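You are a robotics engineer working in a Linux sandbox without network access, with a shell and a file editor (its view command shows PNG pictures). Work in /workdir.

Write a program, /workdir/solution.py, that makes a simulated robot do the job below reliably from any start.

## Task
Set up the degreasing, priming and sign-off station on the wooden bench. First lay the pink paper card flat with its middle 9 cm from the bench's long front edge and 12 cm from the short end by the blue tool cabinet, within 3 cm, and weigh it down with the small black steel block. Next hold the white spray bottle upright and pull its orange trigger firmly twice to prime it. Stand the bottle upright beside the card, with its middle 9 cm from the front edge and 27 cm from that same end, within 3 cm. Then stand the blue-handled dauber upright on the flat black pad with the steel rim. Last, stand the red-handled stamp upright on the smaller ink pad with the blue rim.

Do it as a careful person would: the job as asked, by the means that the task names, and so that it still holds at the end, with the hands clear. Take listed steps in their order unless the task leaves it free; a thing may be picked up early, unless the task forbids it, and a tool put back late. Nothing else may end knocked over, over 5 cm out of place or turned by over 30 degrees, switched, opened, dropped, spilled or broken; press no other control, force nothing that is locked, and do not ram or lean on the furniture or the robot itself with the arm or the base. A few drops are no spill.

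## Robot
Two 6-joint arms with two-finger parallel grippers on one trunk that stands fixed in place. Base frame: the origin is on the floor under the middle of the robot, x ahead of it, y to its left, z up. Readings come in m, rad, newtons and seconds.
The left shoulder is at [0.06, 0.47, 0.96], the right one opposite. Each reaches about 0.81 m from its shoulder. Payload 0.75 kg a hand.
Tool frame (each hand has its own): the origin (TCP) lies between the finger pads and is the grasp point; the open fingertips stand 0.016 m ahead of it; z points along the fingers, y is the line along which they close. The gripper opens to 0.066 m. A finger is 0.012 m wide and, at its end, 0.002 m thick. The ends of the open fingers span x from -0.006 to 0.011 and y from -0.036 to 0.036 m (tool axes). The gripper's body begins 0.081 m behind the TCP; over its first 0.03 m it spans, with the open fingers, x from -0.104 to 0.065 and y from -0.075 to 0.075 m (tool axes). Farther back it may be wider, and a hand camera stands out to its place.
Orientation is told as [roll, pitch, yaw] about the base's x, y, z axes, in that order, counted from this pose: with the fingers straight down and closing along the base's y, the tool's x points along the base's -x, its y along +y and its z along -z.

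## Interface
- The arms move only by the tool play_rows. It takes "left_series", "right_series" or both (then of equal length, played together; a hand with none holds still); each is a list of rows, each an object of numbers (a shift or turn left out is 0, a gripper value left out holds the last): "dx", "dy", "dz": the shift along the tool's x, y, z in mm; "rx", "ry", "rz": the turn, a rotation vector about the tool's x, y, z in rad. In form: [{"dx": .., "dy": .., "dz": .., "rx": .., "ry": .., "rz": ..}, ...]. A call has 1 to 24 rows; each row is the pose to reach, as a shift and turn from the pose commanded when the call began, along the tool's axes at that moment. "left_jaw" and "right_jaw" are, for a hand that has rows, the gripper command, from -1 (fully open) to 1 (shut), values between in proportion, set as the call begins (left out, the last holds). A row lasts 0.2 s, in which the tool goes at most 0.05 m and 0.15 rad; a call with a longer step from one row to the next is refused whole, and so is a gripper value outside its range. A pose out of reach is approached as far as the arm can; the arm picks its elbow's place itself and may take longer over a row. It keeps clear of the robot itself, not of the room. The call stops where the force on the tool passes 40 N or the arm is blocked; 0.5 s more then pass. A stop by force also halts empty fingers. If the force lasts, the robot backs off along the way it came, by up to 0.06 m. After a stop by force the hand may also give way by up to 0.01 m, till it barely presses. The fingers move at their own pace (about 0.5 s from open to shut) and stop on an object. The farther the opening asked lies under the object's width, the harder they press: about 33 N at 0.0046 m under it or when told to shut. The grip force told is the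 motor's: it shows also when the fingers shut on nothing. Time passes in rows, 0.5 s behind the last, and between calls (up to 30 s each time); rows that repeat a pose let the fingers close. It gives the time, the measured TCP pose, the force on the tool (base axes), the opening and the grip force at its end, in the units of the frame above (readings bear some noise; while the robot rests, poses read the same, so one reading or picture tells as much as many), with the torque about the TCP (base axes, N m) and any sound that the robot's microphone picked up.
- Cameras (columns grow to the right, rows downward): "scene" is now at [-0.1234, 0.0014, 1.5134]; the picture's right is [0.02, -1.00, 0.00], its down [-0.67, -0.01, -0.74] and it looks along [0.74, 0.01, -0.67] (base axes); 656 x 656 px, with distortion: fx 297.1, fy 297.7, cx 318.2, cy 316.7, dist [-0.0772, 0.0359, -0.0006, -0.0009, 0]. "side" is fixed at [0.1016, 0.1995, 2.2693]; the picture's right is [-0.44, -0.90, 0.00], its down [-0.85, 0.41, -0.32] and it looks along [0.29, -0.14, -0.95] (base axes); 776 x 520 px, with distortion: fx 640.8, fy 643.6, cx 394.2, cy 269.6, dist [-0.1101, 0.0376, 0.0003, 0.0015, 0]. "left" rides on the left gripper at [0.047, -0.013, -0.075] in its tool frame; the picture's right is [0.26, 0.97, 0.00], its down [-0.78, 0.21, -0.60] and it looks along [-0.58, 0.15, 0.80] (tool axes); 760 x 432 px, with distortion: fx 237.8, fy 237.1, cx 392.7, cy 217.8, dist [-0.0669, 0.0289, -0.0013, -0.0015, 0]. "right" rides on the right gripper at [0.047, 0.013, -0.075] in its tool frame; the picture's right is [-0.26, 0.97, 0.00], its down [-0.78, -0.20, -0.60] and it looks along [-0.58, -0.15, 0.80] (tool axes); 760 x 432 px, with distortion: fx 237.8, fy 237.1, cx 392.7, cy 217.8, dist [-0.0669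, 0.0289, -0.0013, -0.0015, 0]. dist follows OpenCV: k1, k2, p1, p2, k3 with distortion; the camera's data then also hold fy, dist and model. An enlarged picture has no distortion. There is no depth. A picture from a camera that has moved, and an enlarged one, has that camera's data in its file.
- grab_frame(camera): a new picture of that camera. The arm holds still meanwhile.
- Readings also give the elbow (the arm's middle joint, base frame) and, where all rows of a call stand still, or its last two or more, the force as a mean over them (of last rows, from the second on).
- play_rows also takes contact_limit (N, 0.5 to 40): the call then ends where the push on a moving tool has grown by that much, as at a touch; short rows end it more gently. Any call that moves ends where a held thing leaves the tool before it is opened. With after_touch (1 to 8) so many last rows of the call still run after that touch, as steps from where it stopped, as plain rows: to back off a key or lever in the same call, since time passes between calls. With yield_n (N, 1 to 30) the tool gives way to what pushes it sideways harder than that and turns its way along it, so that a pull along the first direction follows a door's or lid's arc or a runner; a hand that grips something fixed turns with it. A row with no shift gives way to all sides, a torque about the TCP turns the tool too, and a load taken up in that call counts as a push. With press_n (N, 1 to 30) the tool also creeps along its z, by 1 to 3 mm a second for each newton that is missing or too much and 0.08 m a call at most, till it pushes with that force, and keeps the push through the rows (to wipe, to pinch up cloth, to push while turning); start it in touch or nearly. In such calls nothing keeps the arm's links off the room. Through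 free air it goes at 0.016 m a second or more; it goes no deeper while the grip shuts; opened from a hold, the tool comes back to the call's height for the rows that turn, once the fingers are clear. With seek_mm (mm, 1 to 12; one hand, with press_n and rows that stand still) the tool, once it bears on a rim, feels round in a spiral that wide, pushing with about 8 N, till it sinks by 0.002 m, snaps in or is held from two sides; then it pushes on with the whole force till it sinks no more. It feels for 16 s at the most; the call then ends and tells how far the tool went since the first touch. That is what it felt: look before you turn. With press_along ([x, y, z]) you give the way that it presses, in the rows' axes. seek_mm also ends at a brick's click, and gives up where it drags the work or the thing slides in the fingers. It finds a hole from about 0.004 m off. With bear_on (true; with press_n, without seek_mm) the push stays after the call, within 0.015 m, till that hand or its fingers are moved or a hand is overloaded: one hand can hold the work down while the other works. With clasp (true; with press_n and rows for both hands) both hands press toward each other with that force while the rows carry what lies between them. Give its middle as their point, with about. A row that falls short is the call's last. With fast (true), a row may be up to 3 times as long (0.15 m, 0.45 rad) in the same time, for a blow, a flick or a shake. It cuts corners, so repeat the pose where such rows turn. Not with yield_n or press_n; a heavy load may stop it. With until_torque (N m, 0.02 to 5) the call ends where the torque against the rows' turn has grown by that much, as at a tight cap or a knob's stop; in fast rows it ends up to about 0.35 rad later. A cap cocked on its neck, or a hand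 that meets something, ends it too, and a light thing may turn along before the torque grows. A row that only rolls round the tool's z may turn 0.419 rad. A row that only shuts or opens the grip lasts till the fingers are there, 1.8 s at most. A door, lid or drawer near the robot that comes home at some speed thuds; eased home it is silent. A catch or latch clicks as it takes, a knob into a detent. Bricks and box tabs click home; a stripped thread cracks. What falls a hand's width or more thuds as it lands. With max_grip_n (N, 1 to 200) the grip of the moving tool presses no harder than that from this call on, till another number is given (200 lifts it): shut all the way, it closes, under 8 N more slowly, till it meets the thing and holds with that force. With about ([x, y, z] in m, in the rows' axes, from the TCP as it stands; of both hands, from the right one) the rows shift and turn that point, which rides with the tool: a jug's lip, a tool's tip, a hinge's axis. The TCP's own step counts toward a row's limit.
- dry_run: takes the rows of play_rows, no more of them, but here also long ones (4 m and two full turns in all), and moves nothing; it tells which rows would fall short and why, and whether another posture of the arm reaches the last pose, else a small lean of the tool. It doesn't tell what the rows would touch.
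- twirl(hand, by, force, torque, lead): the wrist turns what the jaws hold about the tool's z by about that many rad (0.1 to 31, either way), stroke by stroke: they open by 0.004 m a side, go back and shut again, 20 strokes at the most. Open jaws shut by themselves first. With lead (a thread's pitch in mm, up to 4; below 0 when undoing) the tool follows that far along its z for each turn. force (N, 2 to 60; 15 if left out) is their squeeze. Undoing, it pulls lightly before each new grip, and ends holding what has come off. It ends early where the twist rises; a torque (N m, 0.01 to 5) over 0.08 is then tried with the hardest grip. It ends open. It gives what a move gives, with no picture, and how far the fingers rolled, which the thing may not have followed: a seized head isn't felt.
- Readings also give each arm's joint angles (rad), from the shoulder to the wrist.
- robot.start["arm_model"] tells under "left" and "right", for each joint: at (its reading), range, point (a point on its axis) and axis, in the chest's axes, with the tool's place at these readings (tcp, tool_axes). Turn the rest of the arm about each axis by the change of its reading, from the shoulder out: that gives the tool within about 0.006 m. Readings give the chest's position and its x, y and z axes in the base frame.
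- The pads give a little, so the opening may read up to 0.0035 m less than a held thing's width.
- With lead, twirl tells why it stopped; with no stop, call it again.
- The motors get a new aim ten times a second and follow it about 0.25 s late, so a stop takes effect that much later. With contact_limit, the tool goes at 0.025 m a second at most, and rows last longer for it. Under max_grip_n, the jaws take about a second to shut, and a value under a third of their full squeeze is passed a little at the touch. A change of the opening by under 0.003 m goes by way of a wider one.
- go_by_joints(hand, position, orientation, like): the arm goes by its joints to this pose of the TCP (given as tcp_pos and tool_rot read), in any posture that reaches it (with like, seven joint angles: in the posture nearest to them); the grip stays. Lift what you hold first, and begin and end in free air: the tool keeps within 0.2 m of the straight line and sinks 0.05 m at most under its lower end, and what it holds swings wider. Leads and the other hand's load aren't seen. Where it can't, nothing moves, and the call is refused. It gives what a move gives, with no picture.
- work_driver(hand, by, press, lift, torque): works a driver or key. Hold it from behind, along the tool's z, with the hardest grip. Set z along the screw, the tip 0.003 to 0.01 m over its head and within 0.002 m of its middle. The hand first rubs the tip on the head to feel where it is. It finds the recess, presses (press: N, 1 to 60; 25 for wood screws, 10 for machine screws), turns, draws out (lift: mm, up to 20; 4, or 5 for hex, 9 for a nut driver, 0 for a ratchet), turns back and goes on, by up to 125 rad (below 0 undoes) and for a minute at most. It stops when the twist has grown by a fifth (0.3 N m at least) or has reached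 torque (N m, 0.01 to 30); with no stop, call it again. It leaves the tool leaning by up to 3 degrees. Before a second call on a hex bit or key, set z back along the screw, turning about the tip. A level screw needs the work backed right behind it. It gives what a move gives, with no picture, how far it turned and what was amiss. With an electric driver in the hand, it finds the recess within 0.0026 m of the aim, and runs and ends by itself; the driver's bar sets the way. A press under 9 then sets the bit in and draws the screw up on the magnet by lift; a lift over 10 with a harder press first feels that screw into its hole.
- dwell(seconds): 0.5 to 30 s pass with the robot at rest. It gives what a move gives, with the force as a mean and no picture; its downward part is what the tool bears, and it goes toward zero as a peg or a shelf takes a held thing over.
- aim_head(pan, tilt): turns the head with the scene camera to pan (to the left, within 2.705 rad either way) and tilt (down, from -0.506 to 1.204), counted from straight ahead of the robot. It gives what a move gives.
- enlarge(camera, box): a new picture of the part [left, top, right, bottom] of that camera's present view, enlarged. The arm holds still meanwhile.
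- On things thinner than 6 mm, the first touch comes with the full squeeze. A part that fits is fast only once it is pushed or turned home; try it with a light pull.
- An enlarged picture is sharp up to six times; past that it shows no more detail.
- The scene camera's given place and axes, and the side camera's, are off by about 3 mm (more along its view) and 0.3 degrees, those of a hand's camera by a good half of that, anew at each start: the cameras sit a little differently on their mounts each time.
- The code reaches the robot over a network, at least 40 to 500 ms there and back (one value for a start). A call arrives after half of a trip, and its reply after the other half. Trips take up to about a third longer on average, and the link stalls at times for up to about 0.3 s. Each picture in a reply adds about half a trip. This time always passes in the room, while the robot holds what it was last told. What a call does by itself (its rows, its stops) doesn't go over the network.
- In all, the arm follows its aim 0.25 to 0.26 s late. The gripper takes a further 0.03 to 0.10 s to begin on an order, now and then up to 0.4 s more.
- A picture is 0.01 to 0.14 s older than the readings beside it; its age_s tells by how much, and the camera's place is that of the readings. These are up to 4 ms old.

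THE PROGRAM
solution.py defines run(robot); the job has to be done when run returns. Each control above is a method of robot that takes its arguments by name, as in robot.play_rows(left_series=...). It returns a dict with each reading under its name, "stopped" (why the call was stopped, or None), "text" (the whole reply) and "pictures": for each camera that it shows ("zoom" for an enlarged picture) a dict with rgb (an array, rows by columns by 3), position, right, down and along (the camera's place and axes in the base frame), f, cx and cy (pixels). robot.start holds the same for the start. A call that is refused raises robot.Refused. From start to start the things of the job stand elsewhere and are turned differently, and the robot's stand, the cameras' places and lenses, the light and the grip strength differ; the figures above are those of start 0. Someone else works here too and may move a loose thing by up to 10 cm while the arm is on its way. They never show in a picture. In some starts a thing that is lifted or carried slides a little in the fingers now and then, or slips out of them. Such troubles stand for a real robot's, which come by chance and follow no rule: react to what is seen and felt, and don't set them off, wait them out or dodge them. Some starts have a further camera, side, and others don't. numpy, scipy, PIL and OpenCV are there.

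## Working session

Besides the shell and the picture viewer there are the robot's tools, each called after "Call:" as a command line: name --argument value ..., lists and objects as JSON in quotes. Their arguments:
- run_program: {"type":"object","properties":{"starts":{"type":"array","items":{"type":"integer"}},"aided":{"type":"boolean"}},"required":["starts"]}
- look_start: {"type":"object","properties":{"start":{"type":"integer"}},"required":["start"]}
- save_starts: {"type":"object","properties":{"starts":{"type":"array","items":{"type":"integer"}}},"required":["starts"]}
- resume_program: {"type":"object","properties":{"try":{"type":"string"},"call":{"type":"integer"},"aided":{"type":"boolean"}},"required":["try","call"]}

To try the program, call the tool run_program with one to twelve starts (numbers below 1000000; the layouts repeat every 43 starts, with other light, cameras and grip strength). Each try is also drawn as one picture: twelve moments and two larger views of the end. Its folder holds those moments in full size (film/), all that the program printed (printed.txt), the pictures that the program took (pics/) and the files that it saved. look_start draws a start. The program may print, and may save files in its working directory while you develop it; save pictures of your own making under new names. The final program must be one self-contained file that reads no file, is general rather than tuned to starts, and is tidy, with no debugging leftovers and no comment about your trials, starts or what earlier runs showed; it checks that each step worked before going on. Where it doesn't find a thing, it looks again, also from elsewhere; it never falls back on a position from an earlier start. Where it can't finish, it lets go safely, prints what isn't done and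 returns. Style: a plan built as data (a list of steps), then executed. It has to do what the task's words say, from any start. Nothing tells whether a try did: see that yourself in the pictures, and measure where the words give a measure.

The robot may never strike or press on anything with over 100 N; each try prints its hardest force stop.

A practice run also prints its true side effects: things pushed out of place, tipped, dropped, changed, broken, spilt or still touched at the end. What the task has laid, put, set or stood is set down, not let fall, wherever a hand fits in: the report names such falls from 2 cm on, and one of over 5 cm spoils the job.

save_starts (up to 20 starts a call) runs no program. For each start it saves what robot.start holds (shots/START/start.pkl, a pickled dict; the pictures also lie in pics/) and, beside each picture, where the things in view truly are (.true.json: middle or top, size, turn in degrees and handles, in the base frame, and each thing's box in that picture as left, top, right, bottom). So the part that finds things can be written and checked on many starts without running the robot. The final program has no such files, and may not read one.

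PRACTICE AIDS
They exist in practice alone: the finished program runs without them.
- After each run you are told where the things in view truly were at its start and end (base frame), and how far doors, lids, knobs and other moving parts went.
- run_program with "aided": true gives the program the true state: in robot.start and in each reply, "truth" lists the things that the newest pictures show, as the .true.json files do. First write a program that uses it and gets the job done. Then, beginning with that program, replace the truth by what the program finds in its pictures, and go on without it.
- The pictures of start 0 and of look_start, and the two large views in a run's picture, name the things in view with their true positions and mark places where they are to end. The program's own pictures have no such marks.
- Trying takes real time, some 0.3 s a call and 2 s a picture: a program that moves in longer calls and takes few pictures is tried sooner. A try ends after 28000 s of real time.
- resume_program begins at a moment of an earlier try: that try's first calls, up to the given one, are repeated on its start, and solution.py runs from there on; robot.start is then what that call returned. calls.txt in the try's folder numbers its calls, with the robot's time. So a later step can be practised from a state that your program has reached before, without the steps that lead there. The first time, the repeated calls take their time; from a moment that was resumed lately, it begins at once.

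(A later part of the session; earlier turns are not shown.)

```bash
cd /workdir; for f in dev/p[0-9]_*.py; do b=$(basename $f); diff -u dev_bak10/$b $f; done; cat dev/x9.py; cat dev/t40.py
```

```text
--- dev_bak10/p1_geom.py	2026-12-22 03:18:35.277040889 +0000
+++ dev/p1_geom.py	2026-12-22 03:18:35.341621539 +0000
@@ -66,6 +66,10 @@
     def yaw(self):
         return np.arctan2(self.R[1, 0] - self.R[0, 1], self.R[0, 0] + self.R[1, 1])
 
+    @property
+    def on_side(self):
+        return self.R[2, 2] < 0.7
+
 
 def stack(poses):
     return Pose(np.array([pose.p for pose in poses]), np.array([pose.R for pose in poses]))
--- dev_bak10/p3_things.py	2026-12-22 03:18:35.277319318 +0000
+++ dev/p3_things.py	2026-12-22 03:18:35.341216747 +0000
@@ -12,6 +12,7 @@
     parts: (colour, convex hull), from the bottom up.  boxes: (x range, y range, z range) that bound it.
     mark: (colour, height, width) of the patch by which it is first spotted.
     first_seen: where it stood at first.  home: where it is to go back to, once the robot has taken it.
+    toppled: its pose when it lies on its long side, with its mark over the origin.
     """
     name: str
     parts: list
@@ -26,7 +27,8 @@
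         self.points = np.vstack([hull for _, hull in self.parts])
         self.height = self.points[:, 2].max()
         self.radius = length(self.points[:, :2]).max()
-        self.flat, self.tall = self.height < 0.02, self.height > 0.2
+        self.flat, self.tall, self.slender = self.height < 0.02, self.height > 0.2, 0.05 < self.height < 0.2
+        self.toppled = Pose(np.array([0.0, self.mark[1], self.boxes[0][1][1]]), turn([np.pi / 2, 0, 0]))
         step = 0.012 if self.flat else 0.025
         self.skin = np.vstack([corners(*(np.linspace(low, high, int((high - low) / step) + 2) for low, high in box))
                                for box in self.boxes])
@@ -38,7 +40,11 @@
         return [Block.spanning(pose or self.pose, *box) for box in self.boxes]
 
     def foot(self, pose=None):
-        return Block.spanning(pose or self.pose, *self.boxes[0])
+        """An upright box round the part that rests on the bench."""
+        pose, (across, (_, half_width), _) = pose or self.pose, self.boxes[0]
+        if pose.on_side:
+            return Block.spanning(upright(pose.p, pose.yaw), across, (-self.height, 0.0), (-half_width, half_width))
+        return Block.spanning(pose, *self.boxes[0])
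 
     def least_turn(self, start, end):
         """The smallest turn after which the thing at the pose `start` looks as it does at `end`."""
@@ -238,15 +244,16 @@
         turns = 0.0, np.pi / 2
     starts = [silhouette.climb(guess.nudged(np.r_[0, 0, 0, UP * angle]), slides, (8, 3), reach) for angle in turns]
     pose = max(starts, key=lambda start: start[0])[1]
-    pose = upright(pose.p, guess.yaw + thing.least_turn(guess, pose))
+    if not guess.on_side:
+        pose = upright(pose.p, guess.yaw + thing.least_turn(guess, pose))
     silhouette = Silhouette(view, thing, pose, bench, others, slack=0.012)
     return silhouette.sighting(silhouette.climb(pose, slides, (3, 1.2, 0.5), 0.012)[1])
 
 
-def spot(view, thing, bench, others):
+def spot(view, thing, bench, others, on_side):
     """Places where the picture shows a patch like the thing's mark: near its old place, if that is known."""
     colour, height, width = thing.mark
-    cell = 0.003
+    cell, height = 0.003, thing.toppled.p[2] if on_side else height
     xs, ys = np.arange(-0.03, 0.33, cell), np.arange(-0.01, 0.98, cell)
     points = level_grid(bench.shifted(UP * height), xs, ys)
     colours, seen = view.covered([hull for other in others for hull in other.hulls()], 2).balanced(points)
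--- dev_bak10/p5_room.py	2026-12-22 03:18:35.277561594 +0000
+++ dev/p5_room.py	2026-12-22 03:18:35.343708440 +0000
@@ -96,7 +96,8 @@
         for view in (*close_views, overview):
             self.grain.add(view)
         for thing in self.loose():
-            thing.pose = upright([*thing.pose.p[:2], self.support(thing, thing.pose.p)], thing.pose.yaw)
+            place = thing.pose.apply(UP * thing.mark[1] * thing.pose.on_side)
+            thing.pose = self.resting(thing, place, thing.pose.yaw, thing.pose.on_side)
         for thing in [thing for thing in self.loose() if self.recheck(overview, thing) == GONE]:
             thing.pose = None
         for thing in self.missing():
@@ -115,12 +116,23 @@
                 if other.flat and not thing.flat and other.foot().distance(np.r_[place[:2], other.pose.p[2]]) < 1e-3]
         return self.bench.p[2] + max(tops, default=0.0)
 
+    def resting(self, thing, place, yaw, on_side=False):
+        """The pose in which the thing stands at this place, or lies with its mark there."""
+        pose = upright([*place[:2], self.support(thing, place)], yaw)
+        return pose * thing.toppled if on_side else pose
+
+    def may_have_toppled(self, thing):
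+        return thing.slender and bool(self.setbacks)
+
     def search(self, view, thing, least_fit=0.3):
         """The pose at which the picture shows the thing, near its old one if that is known; None if there is none."""
         others, sightings = self.known(thing), []
-        for place in spot(view, thing, self.bench, others):
-            guess = upright([*place[:2], self.support(thing, place)], 0.0)
-            sighting = fit_thing(view, thing, guess, self.bench, others, any_turn=True)
+        guesses = [self.resting(thing, place, 0.0) for place in spot(view, thing, self.bench, others, False)]
+        if self.may_have_toppled(thing):
+            guesses += [self.resting(thing, place, yaw, True) for place in spot(view, thing, self.bench, others, True)
+                        for yaw in np.arange(12) * np.pi / 6]
+        for guess in guesses:
+            sighting = fit_thing(view, thing, guess, self.bench, others, any_turn=not guess.on_side)
             x, y, _ = self.bench.inverse().apply(sighting.pose.p)
             in_view = sighting.in_view > (0.2 if sighting.fit > 0.6 else 0.3)
             if 0 < x < OVEN_FRONT - 0.015 and y > 0 and in_view and sighting.fit > least_fit:
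@@ -153,7 +165,13 @@
         return HIDDEN
 
     def track_down(self, thing, view=None, needed=True):
-        """Checks the thing's place from the head and, if it is not there, looks for it nearby, also in this view."""
+        """Checks the thing's place from the head and, if it is not there, looks for it nearby, also in this view.
+
+        From the head a thing that lies may look as if it stood, so for that the view from the hand comes first.
+        """
+        if view and self.may_have_toppled(thing) and (pose := self.search(view, thing, 0.5)):
+            thing.pose = pose
+            return SEEN
         overview = self.zoom_on_bench()
         sight = self.recheck(overview, thing)
         if sight == SEEN or (sight == HIDDEN and not view):
--- dev_bak10/p6_handle.py	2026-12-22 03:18:35.277796709 +0000
+++ dev/p6_handle.py	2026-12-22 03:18:35.346692296 +0000
@@ -118,9 +118,13 @@
 
 
 def free_ways(room, thing, goal, lift, lanes=()):
-    """Stacks of poses that take the thing at this height over the bench to above the goal, touching nothing."""
+    """Stacks of poses that take the thing at this height over the bench to above the goal, touching nothing.
+
+    A thing that lies on its side is turned upright on the way.
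+    """
     level = max(max(room.support(thing, thing.pose.p), goal.p[2]) + min(lift, 0.026), room.bench.p[2] + lift)
     first, last = (upright([*pose.p[:2], level], pose.yaw) for pose in (thing.pose, goal))
+    first = Pose(first.p, thing.pose.R) if thing.pose.on_side else first
     blocks = [block for name, block in room.obstacles(thing) if name not in UNDERFOOT]
     half_way, to_bench = first.nudged(first.twist_to(last) / 2), room.bench.inverse()
     aside = unit(np.cross(UP, last.p - first.p + [1e-6, 0, 0]))
@@ -132,6 +136,7 @@
     for stops in routes:
         legs = (between(a, b, 0.008)[1:] for a, b in zip([first, *stops], [*stops, last]))
         poses = stack([first, *itertools.chain(*legs)])
+        poses = poses.shifted(-UP * (poses.R[:, 2] @ thing.skin.T).min(1)[:, None])
         skin = (poses[:, None] * Pose(thing.skin - UP * np.clip(lift - 0.014, 0.0, SLIDE_ALLOWANCE))).p
         close = [block for block in blocks if block.distance(poses.p).min() < thing.radius + thing.height + 0.02]
         clearances = np.min([block.distance(skin).min(1) for block in close] + [np.ones(len(skin))], axis=0)
@@ -158,6 +163,9 @@
 def rated_moves(room, thing, arm, hold, grips, goals):
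     """(score, number of the goal, Move) for all grips and goals at which this arm can take and leave the thing."""
     places = stack([goal for goal, _ in goals])
+    if thing.pose.on_side and arm.held is not thing:
+        grips = grips[(thing.pose * grips).R[:, 2, 2] < -0.5]
+        grips = grips[np.abs((thing.pose * grips).R[:, 2, 1]) < 0.1]
     taking = (np.ones(1) if arm.held is thing else
               comfort(room, arm, thing.pose * grips, hold.opening, near=[thing.name], weight=hold.weight))
     grips, taking = grips[np.isfinite(taking)], taking[np.isfinite(taking)]
@@ -344,6 +352,8 @@
     kept_free = [*kept_free, *(other.foot() for other in room.known(thing) if other.name == "card")]
     near, takers = (thing.pose.p, room.arms.values()) if toward is None else (toward, [room.nearest_arm(toward)])
     angles, goals = (0.0, -0.5, 0.5) if holds is HOLDS else (0.0,), []
+    if thing.pose.on_side:
+        angles = np.arange(-4, 4) * np.pi / 4
     for place, angle in itertools.product(spots[length(spots - thing.pose.p) < 0.3], angles):
         goal = upright(place, thing.pose.yaw + angle)
         spacing = min([elbow_room(room, thing, goal), *map(thing.foot(goal).spacing, kept_free)])
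--- dev_bak10/p7_steps.py	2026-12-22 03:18:35.277983587 +0000
+++ dev/p7_steps.py	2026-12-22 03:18:35.347695501 +0000
@@ -62,7 +62,8 @@
 def stands_on(room, thing, base):
     x, y, z = base.pose.inverse().apply(thing.pose.p)
     half_x, half_y, _ = base.foot().half
-    return not room.holder(thing) and abs(x) < half_x - 0.022 and abs(y) < half_y - 0.016 and z > base.height - 0.003
+    stands = not room.holder(thing) and not thing.pose.on_side
+    return stands and abs(x) < half_x - 0.022 and abs(y) < half_y - 0.016 and z > base.height - 0.003
 
 
 def stand_on(room, thing, base):

def _tip(room, stamp, pad):
    """test only: lets the stamp go while it leans, so that it falls over"""
    _G['away'] = True
    move = way_aside(room, stamp, toward=pad.pose.p)
    carry(room, stamp, move); arm = move.arm
    for sign in (1, -1):
        lean = stamp.pose * Pose(UP * 0.066) * Pose(np.zeros(3), turn([sign * 0.6, 0, 0])) * Pose(UP * -0.066)
        tool = lean.shifted(UP * -0.02) * arm.grip
        path = arm.trace(between(arm.pose, tool))
        if path is not None and room.clearance(arm, path, OPEN, UNDERFOOT).min() > 0.0:
            arm.follow(path, 0.1); break
    arm.set_gap(OPEN); arm.held = None
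    stamp.pose = upright(move.goal.p, stamp.pose.yaw)
    raise Trouble("the stamp slipped out of the hand")
_st = Step("test: tip", _tip, lambda room, stamp, pad: _G.get('away', False), ("stamp", "ink pad")); _wrap(_st)
PLAN[:] = [_st, PLAN[-1]]
_next=next_step
def next_step(room):
    s=_next(room); room.finished=room.finished[1:]; return s
# offline planning: the thing that the hand goes for is moved at the k-th reach
import io,contextlib
src=open('/workdir/dev/t7.py').read().split("if __name__")[0]; exec(src)
def jit(p,s=0.002,a=0.04): return upright(p.p+np.r_[rng.normal(size=2)*s,0],p.yaw+rng.normal()*a)
S={}
def nudge(room,thing):
    if S.get('to') is not None:
        thing.pose=S['to']; return True
    for _ in range(50):
        d=rng.uniform(0.04,0.1); a=rng.uniform(0,2*np.pi); g=upright([*(thing.pose.p[:2]+d*np.array([np.cos(a),np.sin(a)])),0.9],thing.pose.yaw+rng.normal()*0.1)
        pts=room.bench.inverse().apply(g.apply(thing.points))
        if pts[:,:2].min()>0.005 and pts[:,0].max()<0.325 and elbow_room(room,thing,g)>0.005 and all(thing.foot(g).spacing(o.foot())>0.005 for o in room.known(thing)):
            thing.pose=g; out.append(f'<{thing.name} to {(room.bench.inverse().apply(g.p)[:2]*1000).round()}>'); return True
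def reach(room,thing):
    S['n']+=1
    if S['when']==-1 and thing.name=='stamp' and room.pulls and not S.get('did'):
        S['did']=True
        if nudge(room,room.things[rng.choice(['stamp','ink pad'])]): raise Moved('moved')
    if S['when']==-2 and thing.name=='dauber' and room.pulls and not S.get('did'):
        S['did']=True
        if nudge(room,room.things[rng.choice(['dauber','primer pad'])]): raise Moved('moved')
    if S['n']==S['when'] and nudge(room,thing): raise Moved('moved')
def _home(thing):
    unmoved = length(thing.pose.p - thing.first_seen.p) < NOTABLE_SHIFT
    thing.home = thing.home or (thing.pose if unmoved else thing.first_seen)
def shift(room,thing,m):
    reach(room,thing); say(room,thing,m); (globals().get('note_home') or _home)(thing); thing.pose=jit(m.goal)
def drag(room,thing,m):
    reach(room,thing); out.append('DRAG'); say(room,thing,m)
    if 'note_home' in globals(): note_home(thing)
    thing.pose=jit(m.goal)
def carry(room,thing,m,**k):
    shift(room,thing,m); room.pulls=2; raise Moved('primed')
def pick_up(room,thing,m): pass
def clear_hands(room): pass
def trial(s,seed,when,to=None,show=True):
    global rng,out
    rng=np.random.default_rng(1000*seed+s); room=true_room(s); out=[]; t0=time.time(); room.take_stock=lambda:None
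    for t in room.things.values(): t.pose=t.first_seen=jit(t.pose)
    S.update(did=False,n=0,when=when or rng.integers(1,8),to=to); buf=io.StringIO()
    try:
        with contextlib.redirect_stdout(buf): carry_out_plan(room)
    except Trouble as e: pass
    bad=[st.names[0] for st in PLAN if not is_done(room,st)]
    T=room.things; ov=T['ink pad'].foot().spacing(T['card'].foot())
    if show: print('BAD' if bad else 'ok ',s,seed,S['when'],f'{time.time()-t0:.0f}s',' | '.join(out),bad or '',dict(room.setbacks) or '',f'overlap {-ov*1000:.0f}' if ov<-0.003 else '',flush=True)
    return room
if __name__=='__main__':
    seeds=range(*map(int,sys.argv[1].split(':'))); when=int(sys.argv[2])
    for seed in seeds:
        for s in map(int,sys.argv[3:]) if len(sys.argv)>3 else range(43): trial(s,seed,when)
```

```bash
cd /workdir; cat dev/p0_head.py dev/p1_geom.py dev/p3_things.py
```

```text
"""Sets up the degreasing, priming and sign-off station.

The head camera finds the bench and the things on it and maps the wood grain. Pictures from the hands are
matched against that map, which tells where a hand truly is. Every move is checked against a model of the
room before it is played, and every step of PLAN is checked before the next one begins.
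Units are metres, radians and newtons; places are in the base frame unless they are said to be on the bench.
"""
import copy
import itertools
from collections import Counter
from contextlib import suppress
from dataclasses import dataclass, field, replace

import cv2
import numpy as np
from scipy.spatial.transform import Rotation

UP = np.array([0.0, 0.0, 1.0])
FINGERS_DOWN = np.diag([-1.0, 1.0, -1.0])
BENCH_HEIGHT = 0.9
BENCH_THICKNESS = 0.04
# How far the top's rounded edges reach beyond where the wood seems to end, at the front and at the short end.
BENCH_ROUNDING = np.array([0.004, 0.0015])
OVEN_FRONT = 0.33

# What the arms keep out of besides the loose things, as x, y and z ranges on the bench.
FURNISHINGS = {
    "bench": ((0.0, 0.7), (0.0, 2.4), (-0.9, 0.0)),
    "oven": ((OVEN_FRONT, 0.75), (0.018, 0.42), (0.0, 0.53)),
    "oven handle": ((0.253, OVEN_FRONT), (0.05, 0.08), (0.195, 0.43)),
    "oven dial": ((0.302, OVEN_FRONT), (0.09, 0.13), (0.05, 0.095)),
    "cabinet": ((0.18, 0.8), (-0.9, -0.17), (-0.9, 0.14)),
    "jug": ((0.238, 0.39), (0.53, 0.65), (0.0, 0.145)),
    "cup": ((0.083, 0.157), (0.873, 0.947), (0.0, 0.1)),
    "back of the bench": ((0.245, 0.7), (0.7, 1.4), (0.0, 0.065)),
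    "scale": ((0.05, 0.29), (1.03, 1.23), (0.0, 0.025)),
}
# The robot's own trunk, and the space in front of it in which the work is looked for, in the base frame.
TRUNK = (-0.4, 0.17), (-0.65, 0.65), (0.0, 0.87)
WORK_SPACE = (0.31, 0.75), (-0.5, 0.6), (0.86, 0.92)


# ---------------------------------------------------------------- geometry

class Trouble(Exception):
    """Something did not work as it should."""


class Moved(Trouble):
    """A thing is not where it was seen before, and its new place is known."""


class NoWay(Trouble):
    """No arm can do this as things stand."""


def turn(vector):
    return Rotation.from_rotvec(vector).as_matrix()


def turn_vector(matrix):
    return Rotation.from_matrix(matrix).as_rotvec()


def length(vector):
    return np.linalg.norm(vector, axis=-1)


def unit(vector):
    return vector / np.linalg.norm(vector, axis=-1, keepdims=True)


def ramp(value, low, high):
    return np.clip((value - low) / (high - low), 0.0, 1.0)


@dataclass
class Pose:
    """A place and axes. Multiplying, shifting and indexing also work on a stack of poses."""
    p: np.ndarray
    R: np.ndarray = field(default_factory=lambda: np.eye(3))

    def __mul__(self, other):
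        return Pose(self.p + (self.R @ other.p[..., None])[..., 0], self.R @ other.R)

    def __getitem__(self, index):
        return Pose(self.p[index], self.R[index])

    def inverse(self):
        return Pose(-self.R.T @ self.p, self.R.T)

    def apply(self, points):
        return np.asarray(points) @ self.R.T + self.p

    def shifted(self, shift):
        return Pose(self.p + shift, self.R)

    def nudged(self, twist):
        """Shifted by twist[:3] and turned about its own origin by twist[3:]."""
        return Pose(self.p + twist[:3], turn(twist[3:]) @ self.R)

    def twist_to(self, other):
        return np.r_[other.p - self.p, turn_vector(other.R @ self.R.T)]

    @property
    def yaw(self):
        return np.arctan2(self.R[1, 0] - self.R[0, 1], self.R[0, 0] + self.R[1, 1])

    @property
    def on_side(self):
        return self.R[2, 2] < 0.7


def stack(poses):
    return Pose(np.array([pose.p for pose in poses]), np.array([pose.R for pose in poses]))


def upright(place, yaw):
    return Pose(np.array(place, float), turn(UP * yaw))


def corners(xs, ys, zs):
    return np.array(list(itertools.product(xs, ys, zs)), float)


def slab(size_x, size_y, bottom, top, rounding=0.0):
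    """Corner points of a box about the z axis, with its upright edges rounded off."""
    x, y = size_x / 2, size_y / 2
    return np.vstack([corners((-x, x), (rounding - y, y - rounding), (bottom, top)),
                      corners((rounding - x, x - rounding), (-y, y), (bottom, top))])


def rings(*levels):
    """Points of a round body, from (height, radius) or (height, radius along x, radius along y)."""
    angle = np.arange(16) * np.pi / 8
    return np.vstack([np.c_[level[1] * np.cos(angle), level[-1] * np.sin(angle), np.full(16, level[0])]
                      for level in levels])


# ---------------------------------------------------------------- things

PLAIN_COLOURS = ("drab", "white")


@dataclass(eq=False)
class Thing:
    """A loose thing, described in its own frame, whose origin is the middle of its foot.

    parts: (colour, convex hull), from the bottom up.  boxes: (x range, y range, z range) that bound it.
    mark: (colour, height, width) of the patch by which it is first spotted.
    first_seen: where it stood at first.  home: where it is to go back to, once the robot has taken it.
    toppled: its pose when it lies on its long side, with its mark over the origin.
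    """
    name: str
    parts: list
    boxes: list
    mark: tuple
    symmetry: float = np.pi
    pose: Pose = None
    first_seen: Pose = None
    home: Pose = None

    def __post_init__(self):
        self.points = np.vstack([hull for _, hull in self.parts])
        self.height = self.points[:, 2].max()
        self.radius = length(self.points[:, :2]).max()
        self.flat, self.tall, self.slender = self.height < 0.02, self.height > 0.2, 0.05 < self.height < 0.2
        self.toppled = Pose(np.array([0.0, self.mark[1], self.boxes[0][1][1]]), turn([np.pi / 2, 0, 0]))
        step = 0.012 if self.flat else 0.025
        self.skin = np.vstack([corners(*(np.linspace(low, high, int((high - low) / step) + 2) for low, high in box))
                               for box in self.boxes])

    def hulls(self, pose=None):
        return [(pose or self.pose).apply(hull) for _, hull in self.parts]

    def blocks(self, pose=None):
        return [Block.spanning(pose or self.pose, *box) for box in self.boxes]

    def foot(self, pose=None):
        """An upright box round the part that rests on the bench."""
        pose, (across, (_, half_width), _) = pose or self.pose, self.boxes[0]
        if pose.on_side:
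            return Block.spanning(upright(pose.p, pose.yaw), across, (-self.height, 0.0), (-half_width, half_width))
        return Block.spanning(pose, *self.boxes[0])

    def least_turn(self, start, end):
        """The smallest turn after which the thing at the pose `start` looks as it does at `end`."""
        return (end.yaw - start.yaw + self.symmetry / 2) % self.symmetry - self.symmetry / 2


@dataclass
class Block:
    """A box that the arms must keep out of."""
    pose: Pose
    half: np.ndarray

    @staticmethod
    def spanning(frame, *ranges):
        return Block(frame * Pose(np.mean(ranges, axis=1)), np.ptp(ranges, axis=1) / 2)

    def distance(self, points):
        beyond = np.abs((points - self.pose.p) @ self.pose.R) - self.half
        return length(np.maximum(beyond, 0)) + np.minimum(beyond.max(-1), 0)

    def spacing(self, other):
        """The gap between two upright boxes seen from above; below zero, how far they overlap."""
        axes = np.hstack([self.pose.R[:2, :2], other.pose.R[:2, :2]])
        extent = sum(np.abs(axes.T @ box.pose.R[:2, :2]) @ box.half[:2] for box in (self, other))
        return (np.abs((other.pose.p - self.pose.p)[:2] @ axes) - extent).max()


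def centred(size_x, size_y, bottom, top):
    return (-size_x / 2, size_x / 2), (-size_y / 2, size_y / 2), (bottom, top)


def profile(outline, width):
    """A flat part of the bottle, from its outline in x and z."""
    return np.array([(x, y, z) for x, z in outline for y in (-width / 2, width / 2)])


def make_things():
    things = [
        Thing("card", [("pink", slab(0.127, 0.076, 0, 0.001))], [centred(0.127, 0.076, 0, 0.002)],
              ("pink", 0.001, 0.06)),
        Thing("bottle",
              [("white", rings((0, 0.047, 0.024), (0.01, 0.053, 0.029), (0.105, 0.053, 0.029), (0.13, 0.043, 0.026),
                               (0.186, 0.014))),
               ("white", rings((0.186, 0.0135), (0.213, 0.0135))),
               ("orange", profile([(0.030, 0.248), (0.040, 0.248), (0.047, 0.225), (0.040, 0.225)], 0.012)),
               ("orange", profile([(0.040, 0.225), (0.047, 0.225), (0.044, 0.201), (0.038, 0.201)], 0.012)),
               ("orange", rings((0.211, 0.0165), (0.229, 0.0165))),
               ("orange", rings((0.229, 0.011), (0.24, 0.011))),
               ("orange", profile([(0.044, 0.251), (0.058, 0.251), (0.058, 0.267), (0.044, 0.267)], 0.016)),
               ("white", profile([(-0.042, 0.23), (-0.035, 0.262), (-0.027, 0.269), (0.044, 0.27), (0.044, 0.248)],
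                                 0.026))],
              [centred(0.106, 0.058, 0, 0.13), centred(0.076, 0.048, 0.13, 0.16), centred(0.05, 0.036, 0.16, 0.185),
               centred(0.03, 0.03, 0.185, 0.23), ((0.034, 0.047), (-0.007, 0.007), (0.2, 0.25)),
               ((-0.042, 0.058), (-0.014, 0.014), (0.232, 0.27))],
              ("orange", 0.22, 0.024), symmetry=2 * np.pi),
        Thing("stamp",
              [("drab", slab(0.062, 0.03, 0, 0.022, 0.003)), ("red", rings((0.022, 0.0075), (0.058, 0.0075))),
               ("red", rings((0.055, 0.008), (0.061, 0.013), (0.071, 0.013), (0.077, 0.007)))],
              [centred(0.062, 0.03, 0, 0.023), centred(0.015, 0.015, 0.023, 0.056),
               centred(0.024, 0.024, 0.056, 0.078)],
              ("red", 0.066, 0.02)),
        Thing("dauber",
              [("drab", np.vstack([slab(0.038, 0.028, 0, 0.011), slab(0.042, 0.032, 0.011, 0.02, 0.001)])),
               ("blue", rings((0.02, 0.0108), (0.078, 0.0108), (0.083, 0.007)))],
              [centred(0.042, 0.032, 0, 0.022), centred(0.021, 0.021, 0.022, 0.085)], ("blue", 0.07, 0.018)),
        Thing("ink pad",
              [("blue", slab(0.09, 0.06, 0.001, 0.01, 0.003)), ("drab", slab(0.08, 0.05, 0.012, 0.013))],
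              [centred(0.09, 0.06, 0, 0.014)], ("blue", 0.01, 0.09)),
        Thing("primer pad",
              [(None, slab(0.1, 0.08, 0.001, 0.014, 0.003)), ("drab", slab(0.092, 0.072, 0.014, 0.019))],
              [centred(0.1, 0.08, 0, 0.019)], ("dark", 0.018, 0.07)),
        Thing("block",
              [("drab", np.vstack([slab(0.04, 0.03, 0.003, 0.022, 0.003), slab(0.034, 0.024, 0, 0.025)]))],
              [centred(0.04, 0.03, 0, 0.025)], ("dark", 0.014, 0.028)),
    ]
    return {thing.name: thing for thing in things}


class Silhouette:
    """Compares the picture around one place with how a thing would look there."""
    PIXELS = 26000

    def __init__(self, view, thing, pose, bench, others=(), slack=0.02):
        self.thing, self.eye = thing, view.pose.p
        offsets = pose.apply(thing.points) - self.eye
        along = unit(unit(offsets).mean(0))
        right = unit(np.cross(pose.R[:, 2] + [1e-3, 0, 0], along))
        self.axes = np.column_stack([right, np.cross(along, right), along])
        local = offsets @ self.axes
        depth = np.maximum(local[:, 2:], 0.03)
        self.low = np.clip(((local[:, :2] - slack) / depth).min(0), -1.5, 0)
        span = np.clip(((local[:, :2] + slack) / depth).max(0), 0, 1.5) - self.low
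        self.focal = np.sqrt(self.PIXELS / span.prod())
        u, v = np.meshgrid(*(low + np.arange(int(size * self.focal)) / self.focal for low, size in zip(self.low, span)))
        rays = np.stack([u, v, np.ones_like(u)], -1) @ self.axes.T
        self.colours, self.seen = view.balanced(self.eye + rays)
        behind = bench.inverse().apply(self.eye + rays * (bench.p[2] - self.eye[2]) / np.minimum(rays[..., 2:], -1e-3))
        self.on_bench = (behind[..., 0] > 0.002) & (behind[..., 1] > 0.002) & (behind[..., 0] < OVEN_FRONT - 0.005)
        self.nearest = np.full(u.shape, np.inf, np.float32)
        hulls = [hull for other in others if other.height > 0.005 for hull in other.hulls()]
        for hull in sorted(hulls, key=self.range_of, reverse=True):
            self.paint(self.nearest, hull, self.range_of(hull))
        self.cues, self.telling = [], []
        self.gains = np.zeros((len(thing.parts) + 1, *u.shape), np.float32)
        for gain, (colour, hull) in zip(self.gains[1:], thing.parts):
            self.cues.append(cue(colour, self.colours) if colour else np.full(u.shape, 0.5))
            visible = self.seen & (self.nearest > self.range_of(pose.apply(hull)) + (0.2 if thing.flat else 0.0))
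            gain[:] = (2 * self.cues[-1] - 1) * visible
            if colour in PLAIN_COLOURS:
                visible &= self.on_bench & np.isinf(self.nearest)
                gain[:] = 0.5 * np.where(visible, gain, np.minimum(gain, 0))
            self.telling.append(visible)
        self.index = np.arange(u.size)
        ranges = [self.range_of(hull) for hull in thing.hulls(pose)]
        self.order = range(len(ranges)) if thing.flat else np.argsort(ranges)[::-1].tolist()

    def range_of(self, hull):
        return float(length(hull.mean(0) - self.eye))

    def paint(self, image, hull, value):
        local = (hull - self.eye) @ self.axes
        if local[:, 2].min() > 0.005:
            pixels = np.clip((local[:, :2] / local[:, 2:] - self.low) * self.focal, -3e3, 3e3)
            cv2.fillConvexPoly(image, cv2.convexHull((pixels * 16).astype(np.int32)), value, shift=4)

    def labels(self, pose):
        labels = np.zeros(self.seen.shape, np.uint8)
        hulls = self.thing.hulls(pose)
        for number in self.order:
            self.paint(labels, hulls[number], number + 1)
        return labels

    def score(self, pose):
        return self.gains.ravel()[self.labels(pose).ravel() * np.int64(self.index.size) + self.index].sum()

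    def climb(self, pose, twists, scales, reach=0.06):
        """Tries the twists, in ever smaller steps, for as long as they make the thing fit better."""
        start, best = pose.p, self.score(pose)
        moves = [sign * twist for twist in twists for sign in (1, -1)]
        for scale in scales:
            for _ in range(12):
                before = best
                for move in moves:
                    trial = pose.nudged(move * scale)
                    score = self.score(trial) if length(trial.p - start) < reach else -np.inf
                    if score > best:
                        best, pose = score, trial
                if best == before:
                    break
        return best, pose

    def sighting(self, pose):
        labels = self.labels(pose)
        samples = {}
        for number, (colour, _) in enumerate(self.thing.parts):
            values = self.cues[number][(labels == number + 1) & self.telling[number]]
            samples[colour] = np.r_[samples.get(colour, []), values]
        area = max((labels > 0).sum(), 1)
        shares = [values.mean() for colour, values in samples.items() if colour and len(values) > 0.04 * area]
        halo = (cv2.dilate(labels, np.ones((17, 17))) > 0) & (cv2.dilate(labels, np.ones((7, 7))) == 0)
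        halo &= self.seen & np.isinf(self.nearest) & (self.on_bench | (self.thing.mark[0] != "dark"))
        spill = cue(self.thing.mark[0], self.colours[halo]).mean() if halo.sum() > 20 else 0.0
        shown = sum(map(len, samples.values()))
        breadth = np.sqrt(shown) / self.focal * length(pose.p - self.eye)
        return Sighting(pose, min(shares, default=0.0) - spill, shown / area, breadth)


@dataclass
class Sighting:
    """A pose, how well the thing there explains the picture (1 at best), and what part of it is in view.

    `breadth` is the side of a square that is as large as that part looks.
    """
    pose: Pose
    fit: float
    in_view: float
    breadth: float


SLIDES = np.array([[1, 0, 0, 0, 0, 0], [0, 1, 0, 0, 0, 0], [0.7, 0.7, 0, 0, 0, 0], [0.7, -0.7, 0, 0, 0, 0],
                   [0, 0, 0, 0, 0, 30]]) * 0.001


def fit_thing(view, thing, guess, bench, others, any_turn=False):
    """Where near the guess the thing best fits the picture.

    A view from beside a tall thing does not tell how far off it is, nor a flat thing's corner which way round it lies.
    """
    slides = SLIDES
    if thing.tall and view.pose.p[2] < guess.p[2] + 2 * thing.height:
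        slides = np.array([np.r_[unit(np.cross(UP, guess.p - view.pose.p)) * 0.001, 0, 0, 0], SLIDES[-1]])
    silhouette = Silhouette(view, thing, guess, bench, others)
    turns, reach = (0.0,), 0.03
    if any_turn:
        turns, reach = np.arange(0, thing.symmetry, np.pi / 4), 0.06
    elif thing.flat and silhouette.sighting(guess).in_view > 0.6:
        turns = 0.0, np.pi / 2
    starts = [silhouette.climb(guess.nudged(np.r_[0, 0, 0, UP * angle]), slides, (8, 3), reach) for angle in turns]
    pose = max(starts, key=lambda start: start[0])[1]
    if not guess.on_side:
        pose = upright(pose.p, guess.yaw + thing.least_turn(guess, pose))
    silhouette = Silhouette(view, thing, pose, bench, others, slack=0.012)
    return silhouette.sighting(silhouette.climb(pose, slides, (3, 1.2, 0.5), 0.012)[1])


def spot(view, thing, bench, others, on_side):
    """Places where the picture shows a patch like the thing's mark: near its old place, if that is known."""
    colour, height, width = thing.mark
    cell, height = 0.003, thing.toppled.p[2] if on_side else height
    xs, ys = np.arange(-0.03, 0.33, cell), np.arange(-0.01, 0.98, cell)
    points = level_grid(bench.shifted(UP * height), xs, ys)
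    colours, seen = view.covered([hull for other in others for hull in other.hulls()], 2).balanced(points)
    like = cue(colour, colours) * seen
    size = int(width / cell) | 1
    strength = cv2.blur(like, (size, size)) - 0.7 * cv2.blur(like, (2 * size + 1, 2 * size + 1))
    strength[(xs < 0.0) | (xs > 0.32)] = strength[:, ys < 0.005] = 0
    if thing.pose:
        strength[length((points - thing.pose.p)[..., :2]) > 0.15] = 0
    places = []
    while len(places) < 4 and strength.max() > 0.04:
        place = points[np.unravel_index(strength.argmax(), strength.shape)]
        places.append(place - UP * height)
        strength[length(points - place) < max(width, 0.03)] = 0
    return places
```

```bash
cd /workdir; cat dev/p5_room.py
```

```text
# ---------------------------------------------------------------- the room

GOOD_FIT = 0.4
NOTABLE_SHIFT = 0.012
FREE_MARGIN = 0.025
SEEN, HIDDEN, GONE = "seen", "hidden", "gone"


class Room:
    """What is known of the bench and of the things on it, and where that leaves the arms free to go."""

    def __init__(self, robot):
        self.link = Link(robot)
        self.arms = self.link.arms
        self.things = make_things()
        self.head = View(robot.start["pictures"]["scene"])
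        self.bench, self.grain = None, None
        self.fixed = [("trunk", Block.spanning(Pose(np.zeros(3)), *TRUNK))]
        self.random = np.random.default_rng(1)
        self.finished, self.given_up, self.setbacks, self.pulls = [], [], Counter(), 0

    def other(self, arm):
        return self.arms["left" if arm.side == "right" else "right"]

    def nearest_arm(self, place):
        return min(self.arms.values(), key=lambda arm: length(arm.shoulder - place))

    def holder(self, thing):
        return next((arm for arm in self.arms.values() if arm.held is thing), None)

    def known(self, *but):
        """The things whose places are known."""
        return [thing for thing in self.things.values() if thing.pose is not None and thing not in but]

    def missing(self):
        return [thing for thing in self.things.values() if thing.pose is None]

    def loose(self, *but):
        return [thing for thing in self.known(*but) if not self.holder(thing)]

    def obstacles(self, *but):
        """Names and boxes of all that is in the room, apart from the arms."""
        return self.fixed + [(thing.name, block) for thing in self.known(*but) for block in thing.blocks()]

    # Looking.

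    def zoom(self, points):
        """An enlarged picture of these points from the head, with the arms marked as hiding what is behind them."""
        pixels = self.head.project(points)
        half = np.clip(np.ptp(pixels, axis=0).max() / 2, 54, 320)
        middle = np.clip((pixels.min(0) + pixels.max(0)) / 2, half, np.array(self.head.rgb.shape[1::-1]) - half)
        view = self.link.picture("scene", [int(edge) for edge in (*(middle - half), *(middle + half))])
        for arm in self.arms.values():
            self.hide(view, arm)
        if self.bench:
            view.balance_on(self.bench)
        return view

    @staticmethod
    def hide(view, arm):
        middles, radii = arm.spheres(arm.joints, finger_spheres(arm.gap))
        depths = (middles[0] - view.pose.p) @ view.pose.R[:, 2]
        for pixel, radius, depth in zip(view.project(middles[0]), radii + 0.012, depths):
            if depth > radius:
                cv2.circle(view.hidden, pixel.astype(int).tolist(), int(view.focal[0] * radius / depth), 1, -1)

    def zoom_on_bench(self, start=0.0, end=0.88):
        return self.zoom(self.bench.apply(corners((-0.02, 0.3), (start - 0.01, end), (0.0,))))

    def find_bench(self):
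        for pan, tilt in (None, None), (0.0, 0.75), (-0.2, 0.85), (0.2, 0.65):
            if pan is not None:
                self.link.call("aim_head", pan=pan, tilt=tilt)
                self.head = self.link.picture("scene")
            try:
                return find_bench(self.zoom(corners(*WORK_SPACE)))
            except Trouble:
                continue
        raise Trouble("the bench was not found")

    def survey(self):
        """Draws both arms back, then finds the bench, maps its grain and finds the things."""
        for arm in self.arms.values():
            arm.follow([np.r_[arm.joints[0], arm.REST[1:]], arm.REST])
        self.bench = self.find_bench()
        self.fixed += [(name, Block.spanning(self.bench, *ranges)) for name, ranges in FURNISHINGS.items()]
        self.grain = GrainMap(self.bench)
        self.take_stock()

    def take_stock(self):
        """With the arms drawn back, finds all things anew from the head, and from the hands what it does not show."""
        overview = self.zoom_on_bench()
        close_views = [self.zoom_on_bench(start, start + 0.3) for start in (0.0, 0.29, 0.58)]
        for view in (*close_views, overview):
            self.grain.add(view)
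        for thing in self.loose():
            place = thing.pose.apply(UP * thing.mark[1] * thing.pose.on_side)
            thing.pose = self.resting(thing, place, thing.pose.yaw, thing.pose.on_side)
        for thing in [thing for thing in self.loose() if self.recheck(overview, thing) == GONE]:
            thing.pose = None
        for thing in self.missing():
            thing.pose = self.search(overview, thing)
        for view, thing in itertools.product(close_views, self.loose()):
            if view.sample(thing.pose.apply(thing.points)[None])[1].mean() > 0.7:
                self.recheck(view, thing)
        for thing in self.missing():
            self.scout(thing)
        for thing in self.known():
            thing.first_seen = thing.first_seen or thing.pose

    def support(self, thing, place):
        """The height of whatever the thing would stand on at this place."""
        tops = [other.height for other in self.loose(thing)
                if other.flat and not thing.flat and other.foot().distance(np.r_[place[:2], other.pose.p[2]]) < 1e-3]
        return self.bench.p[2] + max(tops, default=0.0)

    def resting(self, thing, place, yaw, on_side=False):
        """The pose in which the thing stands at this place, or lies with its mark there."""
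        pose = upright([*place[:2], self.support(thing, place)], yaw)
        return pose * thing.toppled if on_side else pose

    def may_have_toppled(self, thing):
        return thing.slender and bool(self.setbacks)

    def search(self, view, thing, least_fit=0.3):
        """The pose at which the picture shows the thing, near its old one if that is known; None if there is none."""
        others, sightings = self.known(thing), []
        guesses = [self.resting(thing, place, 0.0) for place in spot(view, thing, self.bench, others, False)]
        if self.may_have_toppled(thing):
            guesses += [self.resting(thing, place, yaw, True) for place in spot(view, thing, self.bench, others, True)
                        for yaw in np.arange(12) * np.pi / 6]
        for guess in guesses:
            sighting = fit_thing(view, thing, guess, self.bench, others, any_turn=not guess.on_side)
            x, y, _ = self.bench.inverse().apply(sighting.pose.p)
            in_view = sighting.in_view > (0.2 if sighting.fit > 0.6 else 0.3)
            if 0 < x < OVEN_FRONT - 0.015 and y > 0 and in_view and sighting.fit > least_fit:
                sightings.append(sighting)
        return max(sightings, key=lambda sighting: sighting.fit * sighting.breadth).pose if sightings else None

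    def recheck(self, view, thing, refine=True):
        """Tells whether the thing is SEEN at about its place, HIDDEN, or GONE from there, and puts its place right.

        Without `refine`, its place is changed only if the picture plainly shows another.
        """
        others = self.known(thing)
        silhouette = Silhouette(view, thing, thing.pose, self.bench, others, slack=0.025)
        expected = silhouette.sighting(thing.pose)
        if expected.in_view < 0.1:
            return HIDDEN
        found = fit_thing(view, thing, thing.pose, self.bench, others)
        shift = length(found.pose.p - thing.pose.p)
        better = silhouette.score(thing.pose) < 0.7 * silhouette.score(found.pose)
        plain = min(expected.in_view, found.in_view) > 0.3
        if plain and found.fit > GOOD_FIT and shift < 0.028:
            notable = shift > NOTABLE_SHIFT or abs(np.sin(found.pose.yaw - thing.pose.yaw)) > 0.5
            if refine or (better and notable and not thing.tall):
                thing.pose = found.pose
            return SEEN
        if shift < 0.008 and max(expected.fit, found.fit) > GOOD_FIT:
            return SEEN if expected.fit > GOOD_FIT else HIDDEN
        if (expected.in_view > 0.2 and expected.fit < 0.2) or (plain and (better or found.fit < GOOD_FIT)):
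            return GONE
        return HIDDEN

    def track_down(self, thing, view=None, needed=True):
        """Checks the thing's place from the head and, if it is not there, looks for it nearby, also in this view.

        From the head a thing that lies may look as if it stood, so for that the view from the hand comes first.
        """
        if view and self.may_have_toppled(thing) and (pose := self.search(view, thing, 0.5)):
            thing.pose = pose
            return SEEN
        overview = self.zoom_on_bench()
        sight = self.recheck(overview, thing)
        if sight == SEEN or (sight == HIDDEN and not view):
            return sight
        pose = self.search(overview, thing, 0.5) or (view and not thing.tall and self.search(view, thing, 0.5))
        if pose:
            thing.pose = pose
            return SEEN
        if needed or sight == GONE:
            thing.pose = None
            raise Trouble(f"the {thing.name} is no longer at its place")
        return HIDDEN

    def look(self, arm):
        return arm.look(self.grain, [hull for thing in self.known() for hull in thing.hulls()])

    def watch(self, arm, target=None, view=None):
        """Looks from the hand at what it holds and at what is near. Tells whether the target was seen.

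        Raises Moved if one of the other things has changed its place.
        """
        view = view or self.look(arm)
        if arm.held and not arm.held.tall:
            self.measure_slide(view, arm)
            view = view.covered(arm.held.hulls(arm.held.pose.shifted(-UP * arm.slid)), margin=8)
        sight = HIDDEN
        if target:
            sight = self.recheck(view, target)
            if sight == GONE:
                sight = self.track_down(target, view)
        for thing in self.loose(target):
            before = thing.pose.p
            if length(before - view.pose.p) < 0.32 and self.recheck(view, thing, refine=False) == GONE:
                self.track_down(thing, view, needed=False)
            if length(thing.pose.p - before) > NOTABLE_SHIFT:
                raise Moved(f"the {thing.name} is not where it was")
        return sight == SEEN

    def measure_slide(self, view, arm):
        """Notes how far the held thing has slid down in the fingers."""
        thing, slides = arm.held, np.arange(0, 0.025, 0.002)
        silhouette = Silhouette(view, thing, thing.pose, self.bench, self.known(thing), slack=0.03)
        scores = np.array([silhouette.score(thing.pose.shifted(-UP * slide)) for slide in slides])
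        arm.slid = slides[np.argmax(scores >= scores.max() - 0.1 * abs(scores.max()))]

    def take_bearings(self, arm, joints):
        """Finds out where the hand truly is, from places near these joints that show it much of the bench."""
        grain = self.grain.points[::12, ::12][self.grain.known[::12, ::12] > 0]
        view = arm.picture()
        trials = joints + self.random.uniform(-0.5, 0.5, (400, 6))
        trials = trials[(arm.leeway(trials) > 0.08) & (self.clearance(arm, trials, arm.gap) > 0.06)]
        shown = []
        for trial in trials:
            eye = arm.pose_at(trial) * arm.mount
            shown.append((view.placed(eye).sample(grain[None])[1] & (length(grain - eye.p) < 0.42)).sum())
        for trial in trials[np.argsort(shown)[:-4:-1]]:
            self.travel(arm, trial)
            self.look(arm)
            if arm.strayed < 0.1:
                return
        raise Trouble(f"the {arm.side} hand cannot tell where it is")

    def look_from(self, arm, joints):
        """Goes to these joints and looks from the hand, after taking bearings if need be."""
        for bearings_first in (False, True) if np.isfinite(arm.strayed) else (True,):
            if bearings_first:
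                self.take_bearings(arm, joints)
            self.travel(arm, joints)
            view = self.look(arm)
            if arm.strayed < 0.6:
                return view
        raise Trouble(f"the {arm.side} hand cannot tell where it is")

    def scout(self, thing):
        """Looks for a thing that the head does not show from the hands, high over the bench."""
        for along, heading in itertools.product((0.15, 0.4, 0.65), (0.0, 0.7, -0.7)):
            if thing.pose is not None:
                return
            vantage = Pose(self.bench.apply([0.03, along - 0.15 * heading, 0.33]), tool_turn(heading, 0.9, True))
            arm = self.nearest_arm(vantage.p)
            joints = arm.trace(vantage, 0.0)
            if joints is not None and self.clearance(arm, joints, OPEN)[0] > FREE_MARGIN:
                arm.set_gap(OPEN)
                self.travel(arm, joints[0])
                thing.pose = self.search(self.look(arm), thing, GOOD_FIT)
                self.park(arm)

    # Keeping clear.

    def clearance(self, arm, joints, gap, near=(), moved=None):
        """How far the arm keeps from everything at each set of joints.

        The fingers may come close to what `near` names. `moved` is a thing that will have left its present place.
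        """
        middles, radii = arm.spheres(joints, finger_spheres(gap))
        body = len(radii) - 2 * len(FINGER_SPHERES)
        radii[:body] += 0.003
        clear = np.full(len(middles), np.inf)
        for name, block in self.obstacles(moved, arm.held):
            part = slice(body if name in near else None)
            clear = np.minimum(clear, (block.distance(middles[:, part]) - radii[part]).min(1))
        other = self.other(arm)
        if not other.at_rest:
            theirs, their_radii = other.spheres(other.joints, finger_spheres(other.gap))
            apart = length(middles[:, :, None] - theirs[0]) - radii[:, None] - their_radii
            clear = np.minimum(clear, apart.min((1, 2)))
        return clear

    def route(self, arm, goal):
        """A free way for the empty hand to these joints, found by growing a tree from each end."""
        start, weights = arm.joints, np.array([0.5, 0.5, 0.4, 0.15, 0.2, 0.08])
        ends = np.array([start, goal])
        end_clearances = np.minimum(self.clearance(arm, ends, arm.gap) - 0.003, FREE_MARGIN)

        def is_free(a, b):
            path = np.linspace(a, b, int(length((b - a) * weights) / 0.012) + 2)
            from_ends = length((path[:, None] - ends) * weights)
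            needed = np.minimum((end_clearances + 0.15 * from_ends).min(1), FREE_MARGIN)
            return (self.clearance(arm, path, arm.gap) > needed).all()

        def branch(tree, index):
            return [] if index is None else branch(tree, tree[index][1]) + [tree[index][0]]

        def nearest(tree, joints):
            return int(np.argmin([length((node - joints) * weights) for node, _ in tree]))

        def seedling(root):
            """A tree whose first branch leads from a narrow place out into the open."""
            tree = [(root, None)]
            for _ in range(20):
                trials = tree[-1][0] + 0.02 * unit(self.random.normal(size=(80, 6))) / weights
                space = np.minimum(self.clearance(arm, trials, arm.gap), 2 * FREE_MARGIN) * (arm.leeway(trials) > 0)
                node = trials[np.argmax(space - 0.2 * length((trials - arm.REST) * weights))]
                if is_free(tree[-1][0], node):
                    tree.append((node, len(tree) - 1))
            return tree

        if is_free(start, goal):
            return np.linspace(start, goal, 8)[1:]
        trees, path = (seedling(start), seedling(goal)), None
        for count in range(600):
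            tree, far_tree = trees[count % 2], trees[1 - count % 2]
            aim = np.clip(ends[self.random.integers(2)] + self.random.normal(size=6) * [0.4, 0.5, 0.4, 0.7, 0.5, 0.7],
                          arm.LOW + 0.1, arm.HIGH - 0.1)
            index = nearest(tree, aim)
            stride = aim - tree[index][0]
            node = tree[index][0] + stride * min(1.0, self.random.uniform(0.04, 0.25) / length(stride * weights))
            if is_free(tree[index][0], node):
                tree.append((node, index))
                far_index = nearest(far_tree, node)
                if is_free(node, far_tree[far_index][0]):
                    path = branch(tree, len(tree) - 1) + branch(far_tree, far_index)[::-1]
                    path = path[::-1] if count % 2 else path
                    break
        if path is None:
            raise Trouble(f"no free way was found for the {arm.side} arm")
        path = np.vstack([np.linspace(a, b, 8) for a, b in zip(path, path[1:])])
        for _ in range(40):
            i, j = np.sort(self.random.choice(len(path), 2, replace=False))
            if is_free(path[i], path[j]):
                path[i:j + 1] = np.linspace(path[i], path[j], j - i + 1)
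        return path[1:]

    def travel(self, arm, goal):
        if np.abs(arm.joints - goal).max() > 0.06:
            arm.follow(self.route(arm, goal))

    def park(self, arm):
        self.travel(arm, arm.REST)
```

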